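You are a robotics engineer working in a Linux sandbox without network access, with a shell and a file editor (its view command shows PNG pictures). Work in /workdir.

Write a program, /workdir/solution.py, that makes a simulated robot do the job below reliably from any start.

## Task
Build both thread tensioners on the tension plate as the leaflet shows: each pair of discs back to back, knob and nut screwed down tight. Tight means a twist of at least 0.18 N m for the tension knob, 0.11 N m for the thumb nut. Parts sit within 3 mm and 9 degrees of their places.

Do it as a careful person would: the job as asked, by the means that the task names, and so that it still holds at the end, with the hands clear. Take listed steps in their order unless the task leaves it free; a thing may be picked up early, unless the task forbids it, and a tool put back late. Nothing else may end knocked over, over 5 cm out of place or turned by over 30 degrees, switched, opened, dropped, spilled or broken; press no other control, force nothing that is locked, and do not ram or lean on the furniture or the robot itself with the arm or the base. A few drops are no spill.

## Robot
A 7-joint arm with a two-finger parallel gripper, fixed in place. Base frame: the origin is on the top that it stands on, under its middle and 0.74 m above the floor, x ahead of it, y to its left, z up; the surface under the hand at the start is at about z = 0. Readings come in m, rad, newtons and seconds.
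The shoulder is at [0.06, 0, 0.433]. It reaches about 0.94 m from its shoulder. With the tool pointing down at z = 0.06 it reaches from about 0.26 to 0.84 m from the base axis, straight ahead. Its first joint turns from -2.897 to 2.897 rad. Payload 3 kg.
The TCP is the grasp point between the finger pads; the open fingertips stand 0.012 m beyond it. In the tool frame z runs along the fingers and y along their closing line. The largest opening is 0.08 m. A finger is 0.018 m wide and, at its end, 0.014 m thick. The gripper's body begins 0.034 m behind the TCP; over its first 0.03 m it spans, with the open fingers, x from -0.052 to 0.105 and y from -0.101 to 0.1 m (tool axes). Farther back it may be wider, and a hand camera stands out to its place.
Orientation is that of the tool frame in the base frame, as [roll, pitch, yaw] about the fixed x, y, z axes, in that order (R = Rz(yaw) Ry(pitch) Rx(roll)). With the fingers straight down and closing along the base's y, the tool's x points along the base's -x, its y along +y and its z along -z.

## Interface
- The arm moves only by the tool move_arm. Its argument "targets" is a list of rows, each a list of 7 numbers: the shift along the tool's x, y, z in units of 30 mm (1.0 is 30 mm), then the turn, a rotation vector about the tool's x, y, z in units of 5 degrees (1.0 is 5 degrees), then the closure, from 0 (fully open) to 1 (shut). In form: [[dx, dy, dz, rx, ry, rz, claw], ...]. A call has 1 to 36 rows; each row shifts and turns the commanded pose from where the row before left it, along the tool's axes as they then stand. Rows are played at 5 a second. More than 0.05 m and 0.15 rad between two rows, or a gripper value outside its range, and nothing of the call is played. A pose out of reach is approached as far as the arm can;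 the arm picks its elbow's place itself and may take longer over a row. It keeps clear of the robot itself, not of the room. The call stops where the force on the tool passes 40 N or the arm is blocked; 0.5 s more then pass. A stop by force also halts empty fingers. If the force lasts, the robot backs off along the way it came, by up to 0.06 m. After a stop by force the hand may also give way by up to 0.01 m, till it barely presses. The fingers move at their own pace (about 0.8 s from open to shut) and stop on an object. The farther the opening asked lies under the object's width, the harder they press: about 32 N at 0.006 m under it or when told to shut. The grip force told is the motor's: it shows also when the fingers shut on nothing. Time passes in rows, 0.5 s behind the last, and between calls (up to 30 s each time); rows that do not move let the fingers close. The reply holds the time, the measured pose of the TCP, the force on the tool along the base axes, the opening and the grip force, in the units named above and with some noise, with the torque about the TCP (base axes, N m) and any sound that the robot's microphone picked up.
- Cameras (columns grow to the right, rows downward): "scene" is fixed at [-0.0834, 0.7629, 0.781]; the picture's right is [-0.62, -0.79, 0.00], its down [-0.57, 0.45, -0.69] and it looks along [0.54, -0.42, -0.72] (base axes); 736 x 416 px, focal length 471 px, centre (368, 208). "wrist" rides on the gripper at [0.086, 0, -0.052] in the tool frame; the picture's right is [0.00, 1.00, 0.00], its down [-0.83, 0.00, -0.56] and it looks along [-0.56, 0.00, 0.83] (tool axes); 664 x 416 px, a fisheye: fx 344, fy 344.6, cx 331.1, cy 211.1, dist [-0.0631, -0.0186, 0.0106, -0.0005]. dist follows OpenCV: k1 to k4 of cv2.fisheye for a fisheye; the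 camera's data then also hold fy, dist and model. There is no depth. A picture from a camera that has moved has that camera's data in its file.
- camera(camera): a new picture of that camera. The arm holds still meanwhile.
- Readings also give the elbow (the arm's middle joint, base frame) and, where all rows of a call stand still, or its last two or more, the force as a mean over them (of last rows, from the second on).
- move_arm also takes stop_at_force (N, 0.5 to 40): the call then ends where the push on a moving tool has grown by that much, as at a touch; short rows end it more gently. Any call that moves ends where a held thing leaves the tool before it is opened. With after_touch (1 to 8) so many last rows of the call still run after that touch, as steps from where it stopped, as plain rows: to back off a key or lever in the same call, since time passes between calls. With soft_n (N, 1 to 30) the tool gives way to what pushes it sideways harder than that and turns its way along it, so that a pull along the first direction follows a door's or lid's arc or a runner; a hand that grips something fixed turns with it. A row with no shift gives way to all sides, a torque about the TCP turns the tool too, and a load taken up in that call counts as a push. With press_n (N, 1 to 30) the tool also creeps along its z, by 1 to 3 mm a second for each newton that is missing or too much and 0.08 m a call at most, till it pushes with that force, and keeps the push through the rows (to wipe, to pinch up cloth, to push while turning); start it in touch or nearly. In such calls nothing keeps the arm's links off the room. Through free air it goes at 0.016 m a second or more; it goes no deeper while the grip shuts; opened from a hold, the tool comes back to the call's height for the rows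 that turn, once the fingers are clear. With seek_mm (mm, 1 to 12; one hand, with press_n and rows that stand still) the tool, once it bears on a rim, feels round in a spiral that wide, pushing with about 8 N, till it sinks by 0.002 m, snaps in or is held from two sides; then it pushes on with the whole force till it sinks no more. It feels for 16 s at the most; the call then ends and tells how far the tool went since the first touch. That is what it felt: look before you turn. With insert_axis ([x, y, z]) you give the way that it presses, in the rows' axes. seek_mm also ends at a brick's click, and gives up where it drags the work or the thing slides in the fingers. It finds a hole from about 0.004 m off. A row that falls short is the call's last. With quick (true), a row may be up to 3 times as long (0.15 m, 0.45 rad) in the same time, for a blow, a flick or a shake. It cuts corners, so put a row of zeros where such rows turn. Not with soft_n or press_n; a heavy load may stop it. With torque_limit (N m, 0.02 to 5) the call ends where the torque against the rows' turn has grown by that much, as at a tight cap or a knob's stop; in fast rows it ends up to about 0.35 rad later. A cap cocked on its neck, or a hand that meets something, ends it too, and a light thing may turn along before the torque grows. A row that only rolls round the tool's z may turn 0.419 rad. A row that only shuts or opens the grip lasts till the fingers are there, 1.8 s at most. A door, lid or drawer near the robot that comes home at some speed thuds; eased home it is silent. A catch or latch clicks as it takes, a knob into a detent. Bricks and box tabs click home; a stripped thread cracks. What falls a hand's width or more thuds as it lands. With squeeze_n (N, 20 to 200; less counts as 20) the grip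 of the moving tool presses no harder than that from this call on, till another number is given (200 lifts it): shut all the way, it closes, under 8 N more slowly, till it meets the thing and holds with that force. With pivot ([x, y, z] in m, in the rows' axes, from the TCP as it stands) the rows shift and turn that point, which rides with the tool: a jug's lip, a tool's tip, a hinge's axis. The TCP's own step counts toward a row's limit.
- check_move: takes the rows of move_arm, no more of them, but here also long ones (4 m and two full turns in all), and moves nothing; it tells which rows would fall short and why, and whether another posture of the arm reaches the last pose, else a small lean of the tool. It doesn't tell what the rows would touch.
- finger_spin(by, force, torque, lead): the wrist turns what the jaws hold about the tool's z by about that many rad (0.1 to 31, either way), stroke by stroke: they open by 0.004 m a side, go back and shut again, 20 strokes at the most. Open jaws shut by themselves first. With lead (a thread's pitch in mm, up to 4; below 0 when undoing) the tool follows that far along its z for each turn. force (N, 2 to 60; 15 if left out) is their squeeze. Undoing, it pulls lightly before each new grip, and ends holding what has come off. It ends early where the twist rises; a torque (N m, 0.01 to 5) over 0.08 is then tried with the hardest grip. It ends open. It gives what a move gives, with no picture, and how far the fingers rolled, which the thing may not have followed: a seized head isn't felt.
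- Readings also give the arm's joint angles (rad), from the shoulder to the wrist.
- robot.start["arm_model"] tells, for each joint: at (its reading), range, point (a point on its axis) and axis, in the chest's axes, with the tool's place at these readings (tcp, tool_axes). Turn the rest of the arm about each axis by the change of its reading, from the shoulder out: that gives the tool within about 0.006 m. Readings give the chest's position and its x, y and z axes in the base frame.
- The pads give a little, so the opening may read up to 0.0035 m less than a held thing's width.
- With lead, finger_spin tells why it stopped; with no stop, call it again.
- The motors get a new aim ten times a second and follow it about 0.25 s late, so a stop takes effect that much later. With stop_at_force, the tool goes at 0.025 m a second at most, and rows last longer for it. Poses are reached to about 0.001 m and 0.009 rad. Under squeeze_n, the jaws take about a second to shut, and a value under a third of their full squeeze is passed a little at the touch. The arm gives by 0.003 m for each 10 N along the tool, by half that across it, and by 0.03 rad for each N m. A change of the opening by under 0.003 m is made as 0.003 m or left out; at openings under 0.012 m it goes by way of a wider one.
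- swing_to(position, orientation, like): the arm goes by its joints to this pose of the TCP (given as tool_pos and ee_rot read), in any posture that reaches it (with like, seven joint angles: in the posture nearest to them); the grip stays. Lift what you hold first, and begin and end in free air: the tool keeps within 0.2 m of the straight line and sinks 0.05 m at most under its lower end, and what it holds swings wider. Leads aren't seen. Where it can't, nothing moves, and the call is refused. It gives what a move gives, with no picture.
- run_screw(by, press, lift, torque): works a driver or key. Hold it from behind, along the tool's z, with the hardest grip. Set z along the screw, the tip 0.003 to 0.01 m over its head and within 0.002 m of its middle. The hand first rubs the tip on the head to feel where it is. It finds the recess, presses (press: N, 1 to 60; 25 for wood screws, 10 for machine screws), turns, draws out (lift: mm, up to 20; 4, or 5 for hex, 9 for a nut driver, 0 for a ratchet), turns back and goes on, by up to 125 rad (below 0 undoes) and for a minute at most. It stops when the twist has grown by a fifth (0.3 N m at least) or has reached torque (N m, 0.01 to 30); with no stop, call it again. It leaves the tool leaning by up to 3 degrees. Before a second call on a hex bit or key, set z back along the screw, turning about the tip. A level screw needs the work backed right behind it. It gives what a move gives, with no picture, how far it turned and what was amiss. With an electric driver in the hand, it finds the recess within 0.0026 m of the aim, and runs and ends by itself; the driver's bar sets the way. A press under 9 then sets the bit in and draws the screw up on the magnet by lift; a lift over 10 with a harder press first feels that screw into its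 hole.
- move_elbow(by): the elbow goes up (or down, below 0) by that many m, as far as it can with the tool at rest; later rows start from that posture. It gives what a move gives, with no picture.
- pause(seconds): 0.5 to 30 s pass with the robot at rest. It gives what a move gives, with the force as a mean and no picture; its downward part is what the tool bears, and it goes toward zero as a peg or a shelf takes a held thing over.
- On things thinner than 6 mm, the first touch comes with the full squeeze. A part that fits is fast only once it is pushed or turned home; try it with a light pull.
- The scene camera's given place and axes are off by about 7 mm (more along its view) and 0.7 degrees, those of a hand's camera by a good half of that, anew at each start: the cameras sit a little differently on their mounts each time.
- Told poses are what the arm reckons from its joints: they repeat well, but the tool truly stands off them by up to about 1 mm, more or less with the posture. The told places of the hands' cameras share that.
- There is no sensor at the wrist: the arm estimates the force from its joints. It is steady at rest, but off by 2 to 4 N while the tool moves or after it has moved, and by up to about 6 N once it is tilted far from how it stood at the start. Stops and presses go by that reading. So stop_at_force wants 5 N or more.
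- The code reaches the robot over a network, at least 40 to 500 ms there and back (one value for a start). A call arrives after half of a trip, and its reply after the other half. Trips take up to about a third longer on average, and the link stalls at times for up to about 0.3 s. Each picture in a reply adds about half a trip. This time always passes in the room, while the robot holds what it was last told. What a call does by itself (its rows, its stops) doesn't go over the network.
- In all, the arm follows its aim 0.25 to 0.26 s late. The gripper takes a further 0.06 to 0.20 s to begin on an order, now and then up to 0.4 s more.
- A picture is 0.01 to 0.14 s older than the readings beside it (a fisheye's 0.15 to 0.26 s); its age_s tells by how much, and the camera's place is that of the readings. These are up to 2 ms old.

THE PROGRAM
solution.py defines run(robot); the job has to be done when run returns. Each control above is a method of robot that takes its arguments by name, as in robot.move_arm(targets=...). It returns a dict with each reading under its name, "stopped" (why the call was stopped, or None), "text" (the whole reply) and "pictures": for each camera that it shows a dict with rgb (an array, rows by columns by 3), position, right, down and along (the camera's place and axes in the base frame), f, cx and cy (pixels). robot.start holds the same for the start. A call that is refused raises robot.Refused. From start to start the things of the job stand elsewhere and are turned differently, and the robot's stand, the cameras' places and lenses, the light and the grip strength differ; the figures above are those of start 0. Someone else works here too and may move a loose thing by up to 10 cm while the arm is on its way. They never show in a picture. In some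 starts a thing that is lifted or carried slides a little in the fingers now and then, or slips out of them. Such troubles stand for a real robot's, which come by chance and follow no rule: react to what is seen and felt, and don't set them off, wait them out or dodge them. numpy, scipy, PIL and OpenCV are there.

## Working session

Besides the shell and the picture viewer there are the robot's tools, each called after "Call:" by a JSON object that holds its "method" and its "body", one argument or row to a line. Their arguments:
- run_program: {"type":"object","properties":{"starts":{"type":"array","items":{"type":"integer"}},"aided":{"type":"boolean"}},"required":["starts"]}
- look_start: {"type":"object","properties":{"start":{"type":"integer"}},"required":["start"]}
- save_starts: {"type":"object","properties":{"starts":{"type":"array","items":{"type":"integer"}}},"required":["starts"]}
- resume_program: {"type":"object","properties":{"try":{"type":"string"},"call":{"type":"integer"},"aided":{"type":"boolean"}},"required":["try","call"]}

Start 0 reads:
time_s: 0.0
tool_pos: [0.437, -0.0898, 0.3048]
ee_rot: [-3.142, 0.0, -3.141]
force: [0.0, 0.0, 0.0]
moment: [0.0, 0.0, 0.0]
width: 0.0799
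grasp_force: 0.0
joint angles: [-0.234, -0.271, 0.0, 2.735, 0.0, 0.677, -0.234]
elbow: [0.055, 0.001, 0.7598]
chest position: [-0.0, -0.0001, 0.4329]
chest axes: [[1.0, -0.0004, 0.0], [0.0004, 1.0, 0.0], [0.0, 0.0, 1.0]]
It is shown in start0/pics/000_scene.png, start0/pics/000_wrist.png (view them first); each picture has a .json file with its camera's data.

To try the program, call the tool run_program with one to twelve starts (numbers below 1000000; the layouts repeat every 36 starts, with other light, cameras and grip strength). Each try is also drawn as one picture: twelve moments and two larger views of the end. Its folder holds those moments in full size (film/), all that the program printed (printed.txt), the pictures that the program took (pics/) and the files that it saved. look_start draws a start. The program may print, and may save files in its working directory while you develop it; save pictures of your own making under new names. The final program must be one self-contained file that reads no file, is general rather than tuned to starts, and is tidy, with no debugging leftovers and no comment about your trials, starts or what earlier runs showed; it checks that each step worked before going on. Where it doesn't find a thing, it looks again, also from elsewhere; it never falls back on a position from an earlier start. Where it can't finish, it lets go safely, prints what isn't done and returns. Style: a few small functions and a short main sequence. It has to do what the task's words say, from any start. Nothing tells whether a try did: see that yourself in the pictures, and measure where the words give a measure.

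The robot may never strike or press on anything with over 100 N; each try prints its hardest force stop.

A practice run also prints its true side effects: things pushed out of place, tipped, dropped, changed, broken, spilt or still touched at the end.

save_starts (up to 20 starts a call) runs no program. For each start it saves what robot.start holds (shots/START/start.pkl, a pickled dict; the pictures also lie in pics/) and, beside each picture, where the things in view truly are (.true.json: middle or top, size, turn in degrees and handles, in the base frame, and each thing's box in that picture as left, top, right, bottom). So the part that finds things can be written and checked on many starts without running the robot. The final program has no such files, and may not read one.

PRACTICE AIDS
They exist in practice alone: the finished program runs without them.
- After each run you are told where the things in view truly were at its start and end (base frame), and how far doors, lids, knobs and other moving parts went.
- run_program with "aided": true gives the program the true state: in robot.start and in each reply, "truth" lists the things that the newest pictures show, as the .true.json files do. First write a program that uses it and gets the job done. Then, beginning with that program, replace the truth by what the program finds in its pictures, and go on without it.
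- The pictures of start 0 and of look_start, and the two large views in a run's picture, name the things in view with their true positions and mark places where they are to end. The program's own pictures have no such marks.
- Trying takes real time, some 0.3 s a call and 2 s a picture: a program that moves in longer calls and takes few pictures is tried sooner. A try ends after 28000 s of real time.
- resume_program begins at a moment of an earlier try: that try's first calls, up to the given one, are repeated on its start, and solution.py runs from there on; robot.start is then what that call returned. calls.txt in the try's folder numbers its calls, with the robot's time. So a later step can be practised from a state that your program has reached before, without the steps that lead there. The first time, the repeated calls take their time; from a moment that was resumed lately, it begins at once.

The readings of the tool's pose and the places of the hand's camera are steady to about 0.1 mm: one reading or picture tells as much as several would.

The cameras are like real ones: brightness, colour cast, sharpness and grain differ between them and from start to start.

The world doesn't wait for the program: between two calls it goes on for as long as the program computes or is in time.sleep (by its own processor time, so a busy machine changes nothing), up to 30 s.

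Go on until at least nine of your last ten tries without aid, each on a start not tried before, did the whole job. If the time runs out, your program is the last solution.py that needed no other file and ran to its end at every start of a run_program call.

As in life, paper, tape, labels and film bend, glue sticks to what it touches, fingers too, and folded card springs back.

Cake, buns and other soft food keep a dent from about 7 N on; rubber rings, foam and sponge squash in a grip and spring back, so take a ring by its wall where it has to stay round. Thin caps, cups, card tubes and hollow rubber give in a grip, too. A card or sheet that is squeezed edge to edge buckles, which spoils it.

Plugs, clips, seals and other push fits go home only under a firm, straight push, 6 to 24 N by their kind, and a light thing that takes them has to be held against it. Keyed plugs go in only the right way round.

```bash
cd /workdir && ls -laR . | head -50 && cat start0/pics/*.json; nproc; free -g; python3 -c "import cv2, scipy, numpy; print(cv2.__version__, scipy.__version__, numpy.__version__)"
```

```text
.:
total 16
drwxr-xr-x  4 agent agent 4096 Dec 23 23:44 .
drwxr-xr-x 22 root  root  4096 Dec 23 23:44 ..
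drwxr-xr-x  2 agent agent 4096 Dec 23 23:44 pics
drwxr-xr-x  3 agent agent 4096 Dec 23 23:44 start0

./pics:
total 8
drwxr-xr-x 2 agent agent 4096 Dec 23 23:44 .
drwxr-xr-x 4 agent agent 4096 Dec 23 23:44 ..

./start0:
total 12
drwxr-xr-x 3 agent agent 4096 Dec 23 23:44 .
drwxr-xr-x 4 agent agent 4096 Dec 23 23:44 ..
drwxr-xr-x 2 agent agent 4096 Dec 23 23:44 pics

./start0/pics:
total 712
drwxr-xr-x 2 agent agent   4096 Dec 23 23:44 .
drwxr-xr-x 3 agent agent   4096 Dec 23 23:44 ..
-rw-r--r-- 1 agent agent    199 Jan  1  1970 000_scene.json
-rw-r--r-- 1 agent agent 408102 Jan  1  1970 000_scene.png
-rw-r--r-- 1 agent agent    274 Jan  1  1970 000_wrist.json
-rw-r--r-- 1 agent agent 299424 Jan  1  1970 000_wrist.png
{"position": [-0.0834, 0.7629, 0.781], "right": [-0.6159, -0.7878, 0.0], "down": [-0.5711, 0.4465, -0.6888], "along": [0.5427, -0.4243, -0.7249], "f": 471.4, "cx": 368.0, "cy": 208.0, "age_s": 0.053}{"position": [0.3506, -0.0894, 0.3569], "right": [-0.0012, 1.0, 0.0002], "down": [0.8277, 0.0009, 0.5612], "along": [0.5612, 0.0008, -0.8277], "f": 344.0, "cx": 331.1, "cy": 211.1, "fy": 344.6, "dist": [-0.0631, -0.0186, 0.0106, -0.0005], "model": "fisheye", "age_s": 0.211}2
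               total        used        free      shared  buff/cache   available
Mem:               3           0           3           0           0           3
Swap:              0           0           0
4.12.0 1.16.1 2.3.5
```

View /workdir/start0/pics/000_scene.png

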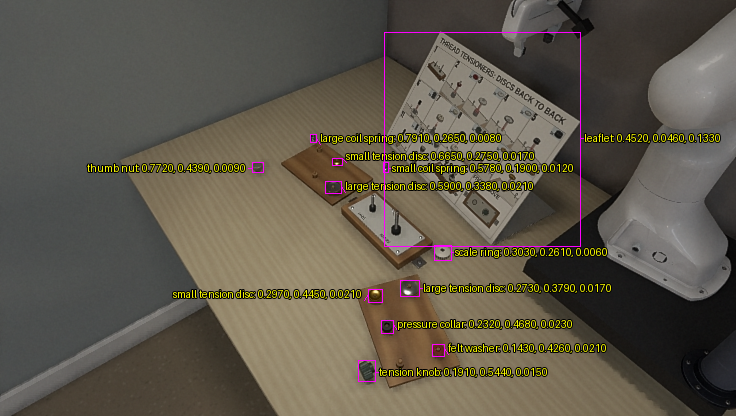

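View /workdir/start0/pics/000_wrist.png

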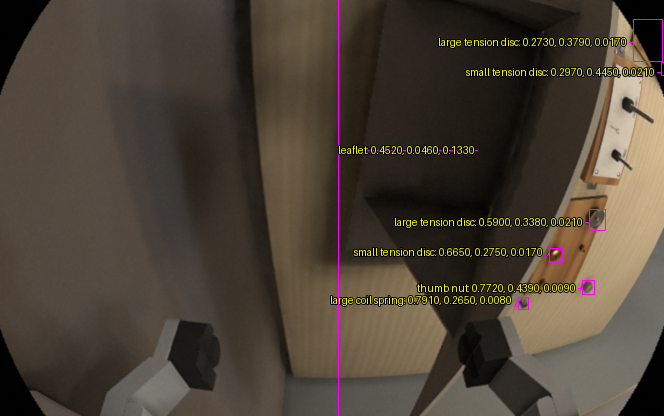

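Call:
{"method": "save_starts", "body": {
  "starts": [0,1,2,3,4,5,6,7,8,9,10,11,12,13,14,15,16,17]
}}

```text
shots/0: start.pkl, pics/000_scene.true.json, pics/000_wrist.true.json
shots/1: start.pkl, pics/000_scene.true.json, pics/000_wrist.true.json
shots/2: start.pkl, pics/000_scene.true.json, pics/000_wrist.true.json
shots/3: start.pkl, pics/000_scene.true.json, pics/000_wrist.true.json
shots/4: start.pkl, pics/000_scene.true.json, pics/000_wrist.true.json
shots/5: start.pkl, pics/000_scene.true.json, pics/000_wrist.true.json
shots/6: start.pkl, pics/000_scene.true.json, pics/000_wrist.true.json
shots/7: start.pkl, pics/000_scene.true.json, pics/000_wrist.true.json
shots/8: start.pkl, pics/000_scene.true.json, pics/000_wrist.true.json
shots/9: start.pkl, pics/000_scene.true.json, pics/000_wrist.true.json
shots/10: start.pkl, pics/000_scene.true.json, pics/000_wrist.true.json
shots/11: start.pkl, pics/000_scene.true.json, pics/000_wrist.true.json
shots/12: start.pkl, pics/000_scene.true.json, pics/000_wrist.true.json
shots/13: start.pkl, pics/000_scene.true.json, pics/000_wrist.true.json
shots/14: start.pkl, pics/000_scene.true.json, pics/000_wrist.true.json
shots/15: start.pkl, pics/000_scene.true.json, pics/000_wrist.true.json
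shots/16: start.pkl, pics/000_scene.true.json, pics/000_wrist.true.json
shots/17: start.pkl, pics/000_scene.true.json, pics/000_wrist.true.json
```

Call:
{"method": "look_start", "body": {
  "start": 1
}}

```text
time_s: 0.0
tool_pos: [0.4484, -0.1854, 0.3066]
ee_rot: [3.141, 0.0, 3.14]
force: [0.0, 0.0, 0.0]
moment: [0.0, 0.0, 0.0]
width: 0.08
grasp_force: 0.1
joint angles: [0.665, -0.335, -1.143, 2.583, -0.452, 0.754, -0.113]
elbow: [0.05, -0.1029, 0.7429]
chest position: [-0.0001, 0.0001, 0.4329]
chest axes: [[1.0, 0.0, 0.0], [0.0, 1.0, 0.0], [0.0, 0.0, 1.0]]
pictures: runs/002_start1/pics/000_scene.png, runs/002_start1/pics/000_wrist.png
```

```bash
cd /workdir && ls -R shots/0 runs; cat shots/0/pics/000_scene.true.json; echo; python3 -c "
import pickle
d=pickle.load(open('shots/0/start.pkl','rb'))
for k,v in d.items():
    if k!='pictures': print(k,':',v)
for k,v in d['pictures'].items(): print(k,{a:b for a,b in v.items() if a!='rgb'})
"
```

```text
runs:
002_start1

runs/002_start1:
pics

runs/002_start1/pics:
000_scene.json
000_scene.png
000_wrist.json
000_wrist.png

shots/0:
pics
start.pkl

shots/0/pics:
000_scene.json
000_scene.png
000_scene.true.json
000_wrist.json
000_wrist.png
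000_wrist.true.json
{"time_s": 0.0, "things": [{"name": "felt washer", "centre": [0.143, 0.426, 0.021], "size": [0.021, 0.02, 0.005], "yaw": 160.0, "tilt": 0, "foot_top_z": [0.018, 0.023], "box": [432, 344, 444, 356]}, {"name": "large tension disc", "centre": [0.273, 0.379, 0.017], "size": [0.036, 0.036, 0.006], "yaw": 160.0, "tilt": 180, "foot_top_z": [0.014, 0.02], "box": [400, 280, 419, 296]}, {"name": "large tension disc", "centre": [0.59, 0.338, 0.021], "size": [0.036, 0.036, 0.006], "yaw": -175.0, "tilt": 0, "foot_top_z": [0.018, 0.024], "box": [325, 181, 341, 193]}, {"name": "pressure collar", "centre": [0.232, 0.468, 0.023], "size": [0.021, 0.02, 0.01], "yaw": 160.0, "tilt": 0, "foot_top_z": [0.018, 0.028], "box": [381, 320, 393, 333]}, {"name": "large coil spring", "centre": [0.791, 0.265, 0.008], "size": [0.014, 0.014, 0.015], "yaw": -12.0, "tilt": 0, "foot_top_z": [0.0, 0.015], "box": [310, 134, 316, 142]}, {"name": "scale ring", "centre": [0.303, 0.261, 0.006], "size": [0.034, 0.032, 0.012], "yaw": 80.0, "tilt": 0, "foot_top_z": [0.0, 0.012], "box": [434, 245, 451, 260]}, {"name": "small tension disc", "centre": [0.665, 0.275, 0.017], "size": [0.026, 0.026, 0.006], "yaw": -175.0, "tilt": 180, "foot_top_z": [0.014, 0.02], "box": [332, 158, 342, 165]}, {"name": "small tension disc", "centre": [0.297, 0.445, 0.021], "size": [0.026, 0.026, 0.006], "yaw": 160.0, "tilt": 0, "foot_top_z": [0.018, 0.024], "box": [368, 289, 382, 302]}, {"name": "small coil spring", "centre": [0.578, 0.19, 0.012], "size": [0.011, 0.011, 0.024], "yaw": 144.0, "tilt": 0, "foot_top_z": [0.0, 0.024], "box": [383, 162, 388, 172]}, {"name": "tension knob", "centre": [0.191, 0.544, 0.015], "size": [0.031, 0.031, 0.022], "yaw": -159.0, "tilt": 96, "foot_top_z": [-0.004, 0.033], "box": [358, 360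, 375, 381]}, {"name": "thumb nut", "centre": [0.772, 0.439, 0.009], "size": [0.025, 0.025, 0.018], "yaw": -47.0, "tilt": 0, "foot_top_z": [0.0, 0.018], "box": [252, 162, 263, 172]}, {"name": "leaflet", "centre": [0.452, 0.046, 0.133], "size": [0.42, 0.193, 0.265], "yaw": 174.0, "tilt": 0, "foot_top_z": [0.0, 0.265], "box": [384, 32, 580, 246]}]}
stopped : None
text : time_s: 0.0
tool_pos: [0.437, -0.0898, 0.3048]
ee_rot: [-3.142, 0.0, -3.141]
force: [0.0, 0.0, 0.0]
moment: [0.0, 0.0, 0.0]
width: 0.0799
grasp_force: 0.0
joint angles: [-0.234, -0.271, 0.0, 2.735, 0.0, 0.677, -0.234]
elbow: [0.055, 0.001, 0.7598]
chest position: [-0.0, -0.0001, 0.4329]
chest axes: [[1.0, -0.0004, 0.0], [0.0004, 1.0, 0.0], [0.0, 0.0, 1.0]]
time_s : 0.0
tool_pos : [0.437, -0.0898, 0.3048]
ee_rot : [-3.142, 0.0, -3.141]
force : [0.0, 0.0, 0.0]
moment : [0.0, 0.0, 0.0]
width : 0.0799
grasp_force : 0.0
joint angles : [-0.234, -0.271, 0.0, 2.735, 0.0, 0.677, -0.234]
elbow : [0.055, 0.001, 0.7598]
chest position : [-0.0, -0.0001, 0.4329]
chest axes : [[1.0, -0.0004, 0.0], [0.0004, 1.0, 0.0], [0.0, 0.0, 1.0]]
arm_model : {'at': [-0.23335, -0.27053, -0.00017, 2.73545, -0.00052, 0.67736, -0.2337], 'range': [[-2.86234, 2.86234], [-1.72788, 1.72788], [-2.86234, 2.86234], [0.10472, 3.03687], [-2.86234, 2.86234], [-0.57596, 3.12414], [-3.64774, 2.07694]], 'point': [[0.06, 0.0, 0.0], [0.06, 0.0, 0.0], [-0.0221, 0.0195, 0.3045], [0.0552, 0.0011, 0.3266], [0.3517, -0.0694, 0.0789], [0.3517, -0.0694, 0.0789], [0.4372, -0.0897, -0.0282]], 'axis': [[0.0, 0.0, 1.0], [0.2312, 0.9729, 0.0], [-0.2599, 0.0618, 0.9636], [0.2314, 0.9729, 0.0001], [0.6092, -0.1448, -0.7797], [0.231, 0.973, -0.0003], [-0.0008, -0.0001, -1.0]], 'slides': [False, False, False, False, False, False, False], 'tcp': [0.4372, -0.0897, -0.1282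], 'tool_axes': [[-1.0, -0.0007, 0.0008], [-0.0007, 1.0, -0.0001], [-0.0008, -0.0001, -1.0]]}
scene {'position': array([-0.0834,  0.7629,  0.781 ]), 'right': array([-0.6159, -0.7878,  0.    ]), 'down': array([-0.5711,  0.4465, -0.6888]), 'along': array([ 0.5427, -0.4243, -0.7249]), 'f': 471.4, 'cx': 368.0, 'cy': 208.0, 'age_s': 0.053}
wrist {'position': array([ 0.3506, -0.0894,  0.3569]), 'right': array([-1.2e-03,  1.0e+00,  2.0e-04]), 'down': array([0.8277, 0.0009, 0.5612]), 'along': array([ 5.612e-01,  8.000e-04, -8.277e-01]), 'f': 344.0, 'cx': 331.1, 'cy': 211.1, 'fy': 344.6, 'dist': array([-0.0631, -0.0186,  0.0106, -0.0005]), 'model': 'fisheye', 'age_s': 0.211}
```

View /workdir/runs/002_start1/pics/000_scene.png

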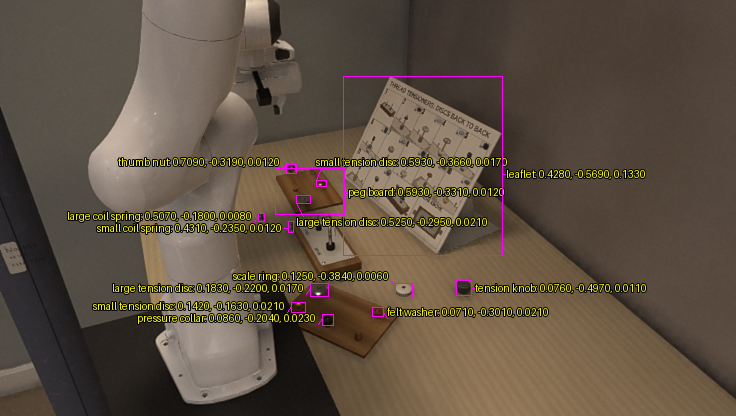

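Call:
{"method": "save_starts", "body": {
  "starts": [18,19,20,21,22,23,24,25,26,27,28,29,30,31,32,33,34,35]
}}

```text
shots/18: start.pkl, pics/000_scene.true.json, pics/000_wrist.true.json
shots/19: start.pkl, pics/000_scene.true.json, pics/000_wrist.true.json
shots/20: start.pkl, pics/000_scene.true.json, pics/000_wrist.true.json
shots/21: start.pkl, pics/000_scene.true.json, pics/000_wrist.true.json
shots/22: start.pkl, pics/000_scene.true.json, pics/000_wrist.true.json
shots/23: start.pkl, pics/000_scene.true.json, pics/000_wrist.true.json
shots/24: start.pkl, pics/000_scene.true.json, pics/000_wrist.true.json
shots/25: start.pkl, pics/000_scene.true.json, pics/000_wrist.true.json
shots/26: start.pkl, pics/000_scene.true.json, pics/000_wrist.true.json
shots/27: start.pkl, pics/000_scene.true.json, pics/000_wrist.true.json
shots/28: start.pkl, pics/000_scene.true.json, pics/000_wrist.true.json
shots/29: start.pkl, pics/000_scene.true.json, pics/000_wrist.true.json
shots/30: start.pkl, pics/000_scene.true.json, pics/000_wrist.true.json
shots/31: start.pkl, pics/000_scene.true.json, pics/000_wrist.true.json
shots/32: start.pkl, pics/000_scene.true.json, pics/000_wrist.true.json
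shots/33: start.pkl, pics/000_scene.true.json, pics/000_wrist.true.json
shots/34: start.pkl, pics/000_scene.true.json, pics/000_wrist.true.json
shots/35: start.pkl, pics/000_scene.true.json, pics/000_wrist.true.json
```

```bash
cd /workdir && mkdir -p dev v && cat > dev/mont.py <<'E'
import pickle,cv2,numpy as np,json
for g in range(6):
    ims=[]
    for s in range(g*6,g*6+6):
        d=pickle.load(open(f'shots/{s}/start.pkl','rb'))
        im=d['pictures']['scene']['rgb'][:,:,::-1].copy()
        im=cv2.resize(im,(736,416))
        cv2.putText(im,str(s),(5,25),0,0.8,(0,255,255),2)
        ims.append(im)
    cv2.imwrite(f'v/m{g}.png',np.vstack([np.hstack(ims[i:i+2]) for i in (0,2,4)]))
for s in range(36):
    d=pickle.load(open(f'shots/{s}/start.pkl','rb'))
    p=d['pictures']['scene'];w=d['pictures']['wrist']
    print(s,d['tool_pos'],d['ee_rot'],d['chest position'],p['position'],p['rgb'].shape,p['f'],w['rgb'].shape,w['f'],w['cx'],w['cy'],list(d['pictures']))
E
python3 dev/mont.py
cat > dev/tr.py <<'E'
import json
for s in range(36):
    T={}
    for c in ('scene','wrist'):
        for t in json.load(open(f'shots/{s}/pics/000_{c}.true.json'))['things']:
            T[(t['name'],tuple(t['centre']))]=t
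    print('---',s)
    for k in sorted(T):
        t=T[k]; print('  ',t['name'],t['centre'],t['size'],t['yaw'],t['tilt'],t['foot_top_z'],{a:b for a,b in t.items() if a not in('name','centre','size','yaw','tilt','foot_top_z','box')} or '')
E
python3 dev/tr.py > v/tr.txt; head -90 v/tr.txt
```

```text
0 [0.437, -0.0898, 0.3048] [-3.142, 0.0, -3.141] [-0.0, -0.0001, 0.4329] [-0.0834  0.7629  0.781 ] (416, 736, 3) 471.4 (416, 664, 3) 344.0 331.1 211.1 ['scene', 'wrist']
1 [0.4484, -0.1854, 0.3066] [3.141, 0.0, 3.14] [-0.0001, 0.0001, 0.4329] [-0.6793  0.0496  0.7873] (416, 736, 3) 571.5 (416, 664, 3) 344.0 331.1 211.1 ['scene', 'wrist']
2 [0.4826, 0.0523, 0.384] [-3.141, 0.002, 3.141] [0.0, 0.0001, 0.4331] [0.5148 0.8279 0.8801] (416, 736, 3) 489.1 (416, 664, 3) 344.0 331.1 211.1 ['scene', 'wrist']
3 [0.2164, 0.3492, 0.3698] [-3.14, 0.0, 3.141] [-0.0, 0.0, 0.4329] [0.2992 0.2532 1.0801] (416, 736, 3) 571.5 (416, 664, 3) 344.0 331.1 211.1 ['scene', 'wrist']
4 [0.4601, -0.155, 0.3649] [-3.141, 0.002, 3.141] [0.0, 0.0, 0.4331] [0.8973 0.5094 0.862 ] (416, 736, 3) 399.2 (416, 664, 3) 344.0 331.1 211.1 ['scene', 'wrist']
5 [0.4714, -0.1147, 0.3463] [3.142, 0.0, 3.14] [-0.0001, 0.0001, 0.433] [0.4983 0.7684 0.9124] (416, 736, 3) 549.8 (416, 664, 3) 344.0 331.1 211.1 ['scene', 'wrist']
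6 [0.5156, 0.2194, 0.2997] [-3.142, 0.0, -3.141] [-0.0, -0.0001, 0.433] [0.2224 0.6435 0.5462] (416, 736, 3) 296.1 (416, 664, 3) 344.0 331.1 211.1 ['scene', 'wrist']
7 [0.4658, 0.1838, 0.2933] [-3.142, 0.0, 3.14] [-0.0001, 0.0001, 0.433] [0.9007 0.7348 0.8174] (416, 736, 3) 528.5 (416, 664, 3) 344.0 331.1 211.1 ['scene', 'wrist']
8 [0.0445, -0.4243, 0.3665] [-3.14, 0.0, -3.14] [-0.0001, 0.0002, 0.4332] [ 0.6827 -0.4888  0.858 ] (416, 736, 3) 464.4 (416, 664, 3) 344.0 331.1 211.1 ['scene', 'wrist']
9 [0.224, 0.4701, 0.3674] [-3.14, -0.002, -3.14] [0.0001, -0.0, 0.4331] [-0.2965  0.2901  0.7552] (416, 736, 3) 571.5 (416, 664, 3) 344.0 331.1 211.1 ['scene', 'wrist']
10 [0.4723, -0.111, 0.3548] [-3.141, 0.0, 3.141] [0.0001, 0.0001, 0.4329] [0.5338 0.6617 0.8636] (416, 736, 3) 425.2 (416, 664, 3) 344.0 331.1 211.1 ['scene', 'wrist']
11 [0.4531, 0.1027, 0.3785] [-3.141, 0.0, 3.142] [0.0, 0.0, 0.4329] [0.6652 0.6771 0.9043] (416, 736, 3) 404.6 (416, 664, 3) 344.0 331.1 211.1 ['scene', 'wrist']
12 [0.1219, -0.4683, 0.3206] [-3.142, 0.0, 3.142] [-0.0, 0.0, 0.4331] [-0.2638  0.0479  0.7293] (416, 736, 3) 533.3 (416, 664, 3) 344.0 331.1 211.1 ['scene', 'wrist']
13 [0.2203, 0.4759, 0.3102] [3.141, 0.0, -3.14] [-0.0, -0.0002, 0.4332] [0.5766 0.8406 0.8524] (416, 736, 3) 419.4 (416, 664, 3) 344.0 331.1 211.1 ['scene', 'wrist']
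14 [0.1055, 0.4052, 0.3061] [-3.141, 0.0, -3.142] [0.0001, 0.0001, 0.4331] [0.9141 0.7704 0.7807] (416, 736, 3) 571.5 (416, 664, 3) 344.0 331.1 211.1 ['scene', 'wrist']
15 [0.4828, -0.0489, 0.3092] [3.141, 0.0, 3.141] [0.0001, -0.0001, 0.433] [0.5099 0.7677 0.9441] (416, 736, 3) 482.9 (416, 664, 3) 344.0 331.1 211.1 ['scene', 'wrist']
16 [0.4508, 0.2608, 0.3268] [-3.142, 0.0, -3.141] [-0.0001, -0.0001, 0.4332] [0.8791 0.7438 0.8785] (416, 736, 3) 550.1 (416, 664, 3) 344.0 331.1 211.1 ['scene', 'wrist']
17 [0.191, 0.4243, 0.3101] [-3.142, 0.0, -3.14] [0.0, 0.0001, 0.4331] [0.3501 0.8193 0.9516] (416, 736, 3) 571.5 (416, 664, 3) 344.0 331.1 211.1 ['scene', 'wrist']
18 [0.1755, 0.4789, 0.3383] [3.141, 0.0, 3.141] [-0.0001, 0.0001, 0.4332] [ 0.3956 -0.6445  0.5464] (416, 736, 3) 300.8 (416, 664, 3) 344.0 331.1 211.1 ['scene', 'wrist']
19 [0.4319, 0.2207, 0.361] [3.142, 0.001, -3.138] [-0.0003, 0.0, 0.4331] [ 0.2253 -0.6462  0.7055] (416, 736, 3) 249.7 (416, 664, 3) 344.0 331.1 211.1 ['scene', 'wrist']
20 [0.4542, -0.2057, 0.2947] [3.141, 0.0, -3.142] [-0.0001, -0.0001, 0.433] [0.5504 0.6525 0.9381] (416, 736, 3) 482.2 (416, 664, 3) 344.0 331.1 211.1 ['scene', 'wrist']
21 [0.4896, 0.2143, 0.3394] [3.141, 0.0, 3.141] [0.0, 0.0, 0.4331] [-0.2941  0.6378  0.6394] (416, 736, 3) 541.3 (416, 664, 3) 344.0 331.1 211.1 ['scene', 'wrist']
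22 [0.482, -0.0564, 0.2757] [-3.141, 0.0, 3.14] [0.0001, -0.0, 0.4329] [0.6927 0.5963 0.8998] (416, 736, 3) 540.0 (416, 664, 3) 344.0 331.1 211.1 ['scene', 'wrist']
23 [0.4945, -0.0061, 0.3229] [-3.141, 0.0, -3.141] [0.0001, -0.0001, 0.4332] [0.2477 0.5456 0.7129] (416, 736, 3) 541.9 (416, 664, 3) 344.0 331.1 211.1 ['scene', 'wrist']
24 [0.2202, 0.3906, 0.2995] [3.141, 0.0, -3.142] [0.0001, 0.0, 0.433] [0.3197 0.8774 0.7375] (416, 736, 3) 510.6 (416, 664, 3) 344.0 331.1 211.1 ['scene', 'wrist']
25 [0.5096, 0.0368, 0.2793] [3.142, 0.0, 3.141] [0.0001, -0.0001, 0.433] [-0.1578  0.2957  0.722 ] (416, 736, 3) 568.3 (416, 664, 3) 344.0 331.1 211.1 ['scene', 'wrist']
26 [0.3955, -0.2818, 0.3566] [-3.14, 0.002, -3.142] [-0.0, 0.0001, 0.4331] [5.3500e-01 4.0000e-04 1.0076e+00] (416, 736, 3) 571.5 (416, 664, 3) 344.0 331.1 211.1 ['scene', 'wrist']
27 [0.282, 0.395, 0.3178] [3.14, 0.0, 3.141] [-0.0002, -0.0001, 0.4329] [0.5821 0.6594 0.9066] (416, 736, 3) 474.9 (416, 664, 3) 344.0 331.1 211.1 ['scene', 'wrist']
28 [0.4859, -0.0694, 0.3406] [3.141, 0.0, 3.14] [0.0, 0.0, 0.433] [-0.2004  0.5523  0.614 ] (416, 736, 3) 529.4 (416, 664, 3) 344.0 331.1 211.1 ['scene', 'wrist']
29 [0.4565, -0.1648, 0.367] [-3.142, 0.0, 3.141] [-0.0001, -0.0001, 0.4329] [0.0748 0.7577 0.7019] (416, 736, 3) 535.6 (416, 664, 3) 344.0 331.1 211.1 ['scene', 'wrist']
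30 [0.4607, 0.1751, 0.3696] [-3.142, 0.0, 3.142] [-0.0001, -0.0001, 0.4328] [-0.1954 -0.1164  0.7992] (416, 736, 3) 461.4 (416, 664, 3) 344.0 331.1 211.1 ['scene', 'wrist']
31 [0.3248, -0.0842, 0.3851] [-3.14, -0.002, -3.14] [0.0, 0.0, 0.433] [-0.0501  0.5842  0.8552] (416, 736, 3) 454.4 (416, 664, 3) 344.0 331.1 211.1 ['scene', 'wrist']
32 [0.4483, -0.1724, 0.3192] [3.142, 0.0, -3.14] [-0.0, -0.0001, 0.4329] [0.3063 0.292  0.9941] (416, 736, 3) 478.2 (416, 664, 3) 344.0 331.1 211.1 ['scene', 'wrist']
33 [0.5173, 0.2134, 0.336] [3.141, 0.0, 3.141] [0.0, 0.0, 0.4329] [-0.1101  0.8607  0.8235] (416, 736, 3) 481.4 (416, 664, 3) 344.0 331.1 211.1 ['scene', 'wrist']
34 [0.4461, 0.338, 0.3208] [-3.142, 0.0, -3.141] [-0.0, 0.0, 0.433] [-0.1342  0.4528  0.8419] (416, 736, 3) 546.9 (416, 664, 3) 344.0 331.1 211.1 ['scene', 'wrist']
35 [0.1942, 0.3623, 0.3385] [-3.142, 0.0, 3.14] [0.0, -0.0, 0.4328] [0.1708 0.311  1.0328] (416, 736, 3) 571.5 (416, 664, 3) 344.0 331.1 211.1 ['scene', 'wrist']
--- 0
   felt washer [0.143, 0.426, 0.021] [0.021, 0.02, 0.005] 160.0 0 [0.018, 0.023] 
   large coil spring [0.791, 0.265, 0.008] [0.014, 0.014, 0.015] -12.0 0 [0.0, 0.015] 
   large tension disc [0.273, 0.379, 0.017] [0.036, 0.036, 0.006] 160.0 180 [0.014, 0.02] 
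   large tension disc [0.59, 0.338, 0.021] [0.036, 0.036, 0.006] -175.0 0 [0.018, 0.024] 
   leaflet [0.452, 0.046, 0.133] [0.42, 0.193, 0.265] 174.0 0 [0.0, 0.265] 
   pressure collar [0.232, 0.468, 0.023] [0.021, 0.02, 0.01] 160.0 0 [0.018, 0.028] 
   scale ring [0.303, 0.261, 0.006] [0.034, 0.032, 0.012] 80.0 0 [0.0, 0.012] 
   small coil spring [0.578, 0.19, 0.012] [0.011, 0.011, 0.024] 144.0 0 [0.0, 0.024] 
   small tension disc [0.297, 0.445, 0.021] [0.026, 0.026, 0.006] 160.0 0 [0.018, 0.024] 
   small tension disc [0.665, 0.275, 0.017] [0.026, 0.026, 0.006] -175.0 180 [0.014, 0.02] 
   tension knob [0.191, 0.544, 0.015] [0.031, 0.031, 0.022] -159.0 96 [-0.004, 0.033] 
   thumb nut [0.772, 0.439, 0.009] [0.025, 0.025, 0.018] -47.0 0 [0.0, 0.018] 
--- 1
   felt washer [0.071, -0.301, 0.021] [0.021, 0.02, 0.005] -144.0 0 [0.018, 0.023] 
   large coil spring [0.507, -0.18, 0.008] [0.014, 0.014, 0.015] -4.0 0 [0.0, 0.015] 
   large tension disc [0.183, -0.22, 0.017] [0.036, 0.036, 0.006] -144.0 180 [0.014, 0.02] 
   large tension disc [0.525, -0.295, 0.021] [0.036, 0.036, 0.006] 179.0 0 [0.018, 0.024] 
   leaflet [0.428, -0.569, 0.133] [0.42, 0.193, 0.265] -171.0 0 [0.0, 0.265] 
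   peg board [0.593, -0.331, 0.012] [0.2, 0.13, 0.024] 179.0 0 [0.0, 0.024] 
   pressure collar [0.086, -0.204, 0.023] [0.021, 0.02, 0.01] -144.0 0 [0.018, 0.028] 
   scale ring [0.125, -0.384, 0.006] [0.034, 0.032, 0.012] 110.0 0 [0.0, 0.012] 
   small coil spring [0.431, -0.235, 0.012] [0.011, 0.011, 0.024] -92.0 0 [0.0, 0.024] 
   small tension disc [0.142, -0.163, 0.021] [0.026, 0.026, 0.006] -144.0 0 [0.018, 0.024] 
   small tension disc [0.593, -0.366, 0.017] [0.026, 0.026, 0.006] 179.0 180 [0.014, 0.02] 
   tension knob [0.076, -0.497, 0.011] [0.031, 0.031, 0.022] -28.0 0 [0.0, 0.022] 
   thumb nut [0.709, -0.319, 0.012] [0.025, 0.025, 0.018] -112.0 94 [-0.003, 0.027] 
--- 2
   felt washer [0.372, -0.058, 0.021] [0.021, 0.02, 0.005] -138.0 0 [0.018, 0.023] 
   large coil spring [0.697, 0.515, 0.008] [0.014, 0.014, 0.015] -108.0 0 [0.0, 0.015] 
   large tension disc [0.475, 0.034, 0.017] [0.036, 0.036, 0.006] -138.0 180 [0.014, 0.02] 
   large tension disc [0.693, 0.302, 0.021] [0.036, 0.036, 0.006] -145.0 0 [0.018, 0.024] 
   leaflet [0.649, -0.075, 0.133] [0.42, 0.193, 0.265] -129.0 0 [0.0, 0.265] 
   peg board [0.4, 0.014, 0.012] [0.2, 0.13, 0.024] -138.0 0 [0.0, 0.024] 
   pressure collar [0.377, 0.04, 0.023] [0.021, 0.02, 0.01] -138.0 0 [0.018, 0.028] 
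   scale ring [0.446, -0.055, 0.006] [0.034, 0.032, 0.012] -98.0 0 [0.0, 0.012] 
   small coil spring [0.544, 0.402, 0.012] [0.011, 0.011, 0.024] 140.0 0 [0.0, 0.024] 
   small tension disc [0.428, 0.086, 0.021] [0.026, 0.026, 0.006] -138.0 0 [0.018, 0.024] 
   small tension disc [0.789, 0.285, 0.017] [0.026, 0.026, 0.006] -145.0 180 [0.014, 0.02] 
   tension knob [0.315, 0.129, 0.011] [0.031, 0.031, 0.022] -39.0 0 [0.0, 0.022] 
   thumb nut [0.433, 0.362, 0.009] [0.025, 0.025, 0.018] 58.0 0 [0.0, 0.018] 
--- 3
   felt washer [0.332, -0.166, 0.021] [0.021, 0.02, 0.005] -133.0 0 [0.018, 0.023] 
   large coil spring [0.469, 0.248, 0.008] [0.014, 0.014, 0.015] 114.0 0 [0.0, 0.015] 
   large tension disc [0.425, -0.064, 0.017] [0.036, 0.036, 0.006] -133.0 180 [0.014, 0.02] 
   large tension disc [0.599, 0.282, 0.021] [0.036, 0.036, 0.006] -101.0 0 [0.018, 0.024] 
   pressure collar [0.327, -0.067, 0.023] [0.021, 0.02, 0.01] -133.0 0 [0.018, 0.028] 
   scale ring [0.231, -0.206, 0.006] [0.034, 0.032, 0.012] 77.0 0 [0.0, 0.012] 
   small coil spring [0.692, 0.172, 0.012] [0.011, 0.011, 0.024] 146.0 0 [0.0, 0.024] 
   small tension disc [0.374, -0.017, 0.021] [0.026, 0.026, 0.006] -133.0 0 [0.018, 0.024] 
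   small tension disc [0.681, 0.336, 0.017] [0.026, 0.026, 0.006] -101.0 180 [0.014, 0.02] 
   tension knob [0.341, 0.159, 0.011] [0.031, 0.031, 0.022] -146.0 0 [0.0, 0.022] 
   thumb nut [0.788, 0.256, 0.009] [0.025, 0.025, 0.018] -1.0 0 [0.0, 0.018] 
--- 4
   felt washer [0.275, 0.227, 0.021] [0.021, 0.02, 0.005] -162.0 0 [0.018, 0.023] 
   large coil spring [0.825, 0.282, 0.008] [0.014, 0.014, 0.015] 78.0 0 [0.0, 0.015] 
   large tension disc [0.406, 0.269, 0.017] [0.036, 0.036, 0.006] -162.0 180 [0.014, 0.02] 
   large tension disc [0.654, 0.194, 0.021] [0.036, 0.036, 0.006] 180.0 0 [0.018, 0.024] 
   leaflet [0.544, -0.019, 0.133] [0.42, 0.193, 0.265] 180.0 0 [0.0, 0.265] 
   pressure collar [0.319, 0.315, 0.023] [0.021, 0.02, 0.01] -162.0 0 [0.018, 0.028] 
   scale ring [0.234, 0.171, 0.006] [0.034, 0.032, 0.012] -122.0 0 [0.0, 0.012] 
   small coil spring [0.591, 0.214, 0.012] [0.011, 0.011, 0.024] -166.0 0 [0.0, 0.024] 
   small tension disc [0.385, 0.336, 0.021] [0.026, 0.026, 0.006] -162.0 0 [0.018, 0.024] 
   small tension disc [0.723, 0.124, 0.017] [0.026, 0.026, 0.006] 180.0 180 [0.014, 0.02] 
   tension knob [0.18, 0.095, 0.011] [0.031, 0.031, 0.022] 33.0 0 [0.0, 0.022] 
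   thumb nut [0.667, 0.307, 0.009] [0.025, 0.025, 0.018] -56.0 0 [0.0, 0.018] 
--- 5
   felt washer [0.229, -0.099, 0.021] [0.021, 0.02, 0.005] -148.0 0 [0.018, 0.023] 
   large coil spring [0.809, 0.32, 0.008] [0.014, 0.014, 0.015] -31.0 0 [0.0, 0.015] 
   large tension disc [0.346, -0.025, 0.017] [0.036, 0.036, 0.006] -148.0 180 [0.014, 0.02] 
   large tension disc [0.573, 0.335, 0.021] [0.036, 0.036, 0.006] -144.0 0 [0.018, 0.024] 
   leaflet [0.624, -0.167, 0.133] [0.42, 0.193, 0.265] -136.0 0 [0.0, 0.265] 
   peg board [0.269, -0.032, 0.012] [0.2, 0.13, 0.024] -148.0 0 [0.0, 0.024] 
   pressure collar [0.25, -0.003, 0.023] [0.021, 0.02, 0.01] -148.0 0 [0.018, 0.028] 
   scale ring [0.335, -0.075, 0.012] [0.034, 0.032, 0.012] -79.0 22 [-0.002, 0.026] 
   small coil spring [0.79, 0.226, 0.012] [0.011, 0.011, 0.024] 53.0 0 [0.0, 0.024] 
   small tension disc [0.309, 0.034, 0.021] [0.026, 0.026, 0.006] -148.0 0 [0.018, 0.024] 
   small tension disc [0.67, 0.319, 0.017] [0.026, 0.026, 0.006] -144.0 180 [0.014, 0.02] 
   tension knob [0.328, -0.263, 0.011] [0.031, 0.031, 0.022] 79.0 0 [0.0, 0.022] 
   thumb nut [0.511, 0.202, 0.009] [0.025, 0.025, 0.018] 112.0 0 [0.0, 0.018] 
--- 6
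   large coil spring [0.573, 0.373, 0.008] [0.014, 0.014, 0.015] 111.0 0 [0.0, 0.015] 
   large tension disc [0.278, -0.089, 0.017] [0.036, 0.036, 0.006] -139.0 180 [0.014, 0.02] 
   large tension disc [0.38, 0.264, 0.021] [0.036, 0.036, 0.006] -144.0 0 [0.018, 0.024] 
   leaflet [0.569, -0.048, 0.133] [0.42, 0.193, 0.265] -140.0 0 [0.0, 0.265] 
   peg board [0.457, 0.277, 0.012] [0.2, 0.13, 0.024] -144.0 0 [0.0, 0.024] 
   pressure collar [0.18, -0.082, 0.023] [0.021, 0.02, 0.01] -139.0 0 [0.018, 0.028] 
   scale ring [0.288, -0.214, 0.006] [0.034, 0.032, 0.012] 142.0 0 [0.0, 0.012] 
   small coil spring [0.541, 0.33, 0.02] [0.011, 0.011, 0.024] 160.0 0 [0.008, 0.032] 
   small tension disc [0.232, -0.036, 0.021] [0.026, 0.026, 0.006] -139.0 0 [0.018, 0.024] 
```

View /workdir/v/m0.png

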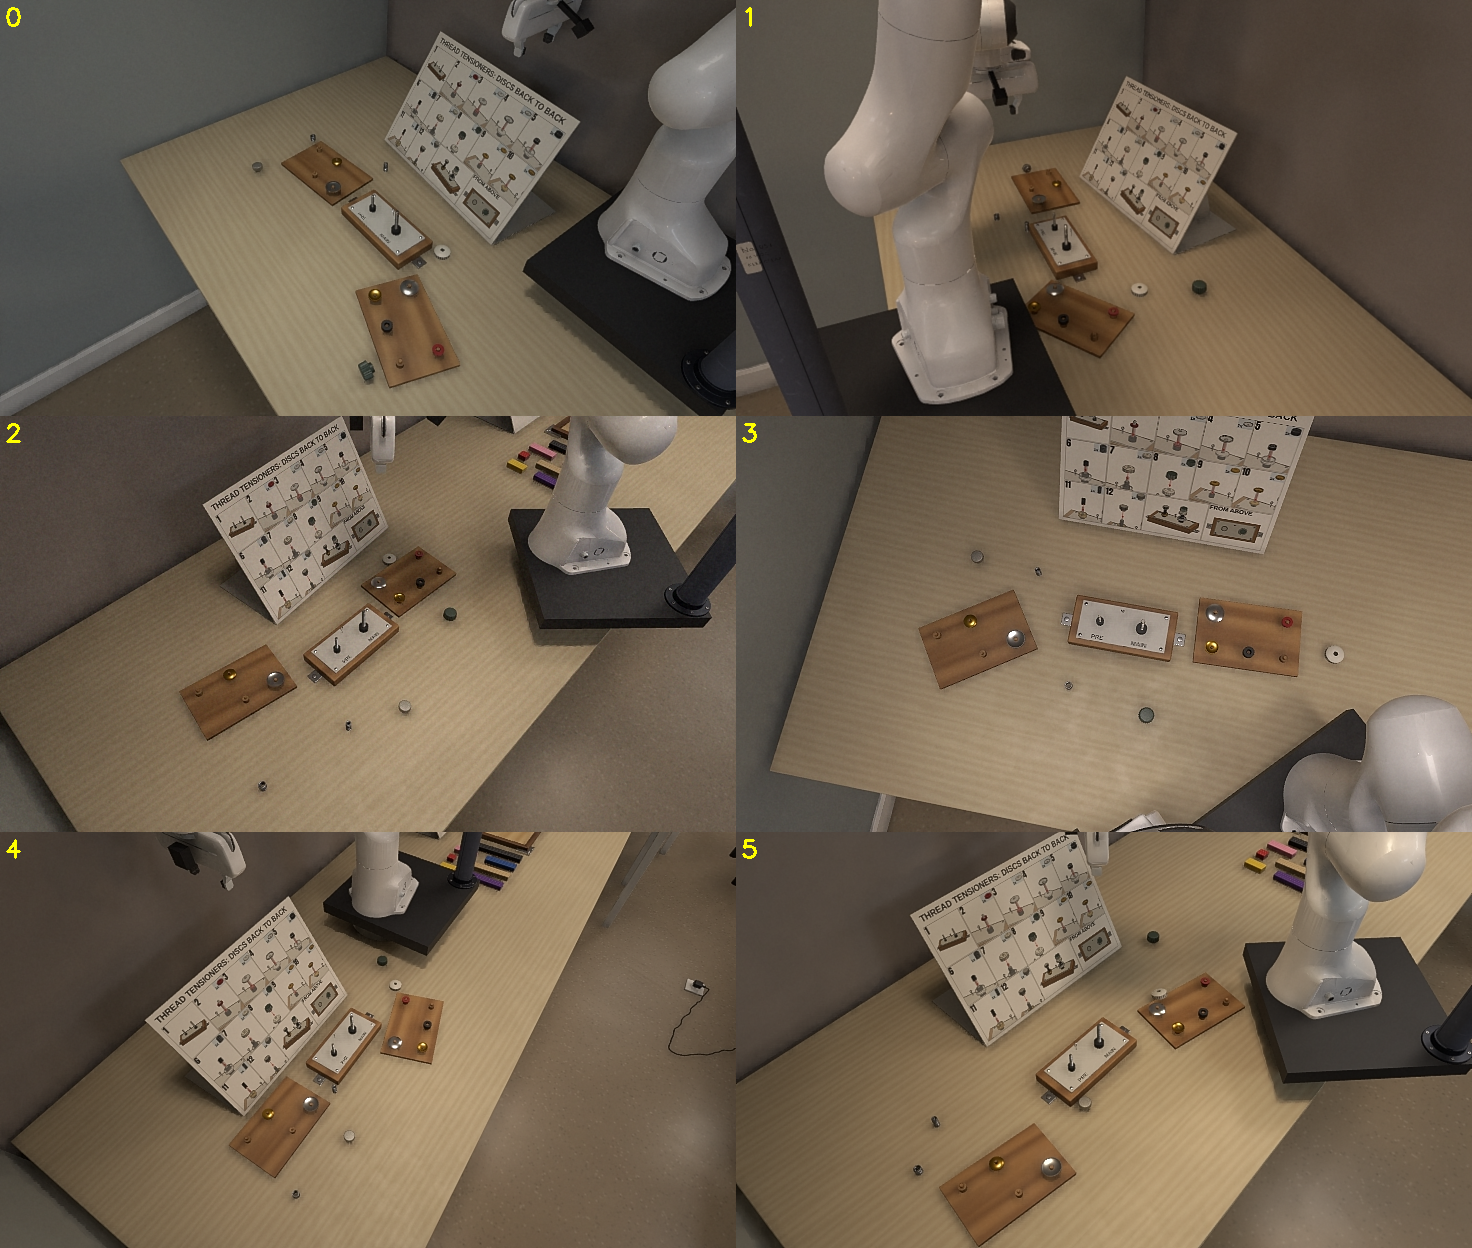

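```bash
cd /workdir && cat > dev/tr2.py <<'E'
import json,numpy as np
for s in range(36):
    T={}
    for c in ('scene','wrist'):
        for t in json.load(open(f'shots/{s}/pics/000_{c}.true.json'))['things']:
            T[(t['name'],tuple(t['centre']))]=t
    out=[]
    for k in sorted(T):
        t=T[k]; n=t['name']
        c=t['centre']; r=np.hypot(c[0]-.06,c[1])
        if n in('large coil spring','small coil spring','scale ring','tension knob','thumb nut'):
            out.append(f"{dict(l='LS',sm='SS',sc='R',te='K',th='N')[n[:2] if n[0]!='l' else 'l']} r{r:.2f}"+(f" t{t['tilt']} z{c[2]}" if t['tilt'] or t['foot_top_z'][0]>0.001 else ''))
        elif n not in('leaflet','peg board','felt washer','large tension disc','small tension disc','pressure collar'): out.append('['+n+']')
        elif 'disc' in n or n in('felt washer','pressure collar'):
            if r>.75 or r<.27: out.append(f'({n[:7]} r{r:.2f})')
    print(s,' | '.join(out))
E
python3 dev/tr2.py; grep -h -E "plate" v/tr.txt | head -3; grep -E "disc|felt|collar" v/tr.txt | awk '{print $1,$2,$3,$(NF-2),$(NF-1),$NF}' | sed 's/\[[-0-9.]*, \([0-9]\)/\1/' | sort | uniq -c
python3 -c "
import cv2,numpy as np
a=[cv2.imread(f'/workdir/v/m{g}.png') for g in range(6)]
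cv2.imwrite('/workdir/v/mm1.png',cv2.resize(np.hstack(a[1:3]),None,fx=.68,fy=.68,interpolation=cv2.INTER_AREA))
cv2.imwrite('/workdir/v/mm2.png',cv2.resize(np.hstack(a[3:5]),None,fx=.68,fy=.68,interpolation=cv2.INTER_AREA))
"
```

```text
0 LS r0.78 | R r0.36 | SS r0.55 | K r0.56 t96 z0.015 | N r0.84
1 LS r0.48 | (large t r0.25) | (pressur r0.21) | R r0.39 | SS r0.44 | (small t r0.18) | K r0.50 | N r0.72 t94 z0.012
2 LS r0.82 | R r0.39 | SS r0.63 | (small t r0.78) | K r0.29 | N r0.52
3 LS r0.48 | R r0.27 | SS r0.65 | K r0.32 | N r0.77
4 LS r0.82 | R r0.24 | SS r0.57 | K r0.15 | N r0.68
5 (felt wa r0.20) | LS r0.81 | (pressur r0.19) | R r0.29 t22 z0.012 | SS r0.76 | (small t r0.25) | K r0.38 | N r0.49
6 LS r0.63 | (large t r0.24) | (pressur r0.15) | R r0.31 | SS r0.58 t0 z0.02 | (small t r0.18) | K r0.17 | N r0.69
7 LS r0.69 | R r0.44 t19 z0.011 | SS r0.74 | K r0.64 | N r0.80
8 LS r0.76 t90 z0.015 | R r0.44 t7 z0.008 | SS r0.71 | (small t r0.76) | K r0.37 | N r0.63
9 (felt wa r0.23) | LS r0.53 | (pressur r0.20) | R r0.32 | SS r0.56 | (small t r0.25) | K r0.36 | N r0.83
10 LS r0.48 | (pressur r0.25) | R r0.35 | SS r0.72 t90 z0.014 | K r0.24 | N r0.67
11 (felt wa r0.24) | LS r0.62 | R r0.21 | SS r0.73 | (small t r0.77) | K r0.40 | N r0.57
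12 LS r0.67 t0 z0.016 | (pressur r0.21) | R r0.39 | (small t r0.23) | K r0.45 | N r0.65
13 (felt wa r0.20) | LS r0.83 t90 z0.007 | (pressur r0.26) | R r0.37 | SS r0.39 | K r0.52 | N r0.77
14 LS r0.55 | R r0.39 | SS r0.52 | K r0.29 | N r0.45
15 (felt wa r0.23) | LS r0.68 | (pressur r0.21) | R r0.17 | SS r0.46 | (small t r0.26) | K r0.25 | N r0.84
16 LS r0.57 | R r0.29 | SS r0.71 | (small t r0.78) | K r0.55 | N r0.73
17 LS r0.49 | (pressur r0.25) | R r0.36 | SS r0.80 | K r0.24 | N r0.51
18 (felt wa r0.22) | LS r0.51 t0 z0.016 | (large t r0.21) | (pressur r0.13) | R r0.34 | SS r0.62 | (small t r0.15) | K r0.20 | N r0.38
19 LS r0.82 | R r0.40 | SS r0.54 t90 z0.006 | K r0.23 | N r0.66
20 (felt wa r0.27) | LS r0.57 | (pressur r0.25) | R r0.18 t19 z0.011 | SS r0.55 | K r0.44 | N r0.82
21 LS r0.44 | R r0.22 | SS r0.63 t90 z0.013 | K r0.57 | N r0.72
22 LS r0.80 t90 z0.007 | (large t r0.27) | (pressur r0.19) | R r0.28 t36 z0.015 | SS r0.57 | (small t r0.20) | K r0.21 t0 z0.019 | N r0.61
23 (felt wa r0.26) | LS r0.83 | R r0.31 t0 z0.014 | SS r0.77 t0 z0.02 | K r0.52 | N r0.66
24 LS r0.71 t90 z0.007 | (pressur r0.24) | R r0.27 | SS r0.39 | K r0.48 | N r0.68
25 LS r0.74 t90 z0.007 | (pressur r0.25) | R r0.32 | SS r0.57 | K r0.22 | N r0.56
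26 LS r0.49 | (pressur r0.19) | R r0.31 | SS r0.63 t0 z0.02 | (small t r0.22) | K r0.39 | N r0.41
27 (felt wa r0.23) | LS r0.78 | (pressur r0.23) | R r0.44 | SS r0.62 | K r0.40 | N r0.69 t0 z0.017
28 LS r0.63 | (large t r0.76) | R r0.43 | SS r0.65 | (small t r0.78) | K r0.31 | N r0.74
29 LS r0.61 t0 z0.016 | R r0.47 t26 z0.021 | SS r0.79 | K r0.34 | N r0.74 t0 z0.017
30 LS r0.65 t0 z0.016 | R r0.21 t18 z0.011 | SS r0.69 | K r0.29 | N r0.76 t0 z0.017
31 LS r0.72 | (large t r0.75) | R r0.54 | SS r0.64 | (small t r0.78) | K r0.34 | N r0.83
32 (felt wa r0.22) | LS r0.74 t0 z0.016 | (pressur r0.21) | R r0.16 t14 z0.01 | SS r0.51 | (small t r0.27) | K r0.31 | N r0.47
33 LS r0.53 | R r0.44 t19 z0.011 | SS r0.56 t0 z0.02 | K r0.26 | N r0.45
34 (felt wa r0.25) | LS r0.63 | (pressur r0.26) | R r0.34 | SS r0.74 | (small t r0.76) | K r0.28 | N r0.56
35 (felt wa r0.25) | LS r0.63 t90 z0.015 | (pressur r0.19) | R r0.25 | SS r0.61 | (small t r0.22) | K r0.43 | N r0.40
     34 felt washer 0 [0.018, 0.023]
     36 large tension disc 0 0.024]
     36 large tension disc 180 0.02]
     36 pressure collar 0 [0.018, 0.028]
     36 small tension disc 0 0.024]
     36 small tension disc 180 0.02]
```

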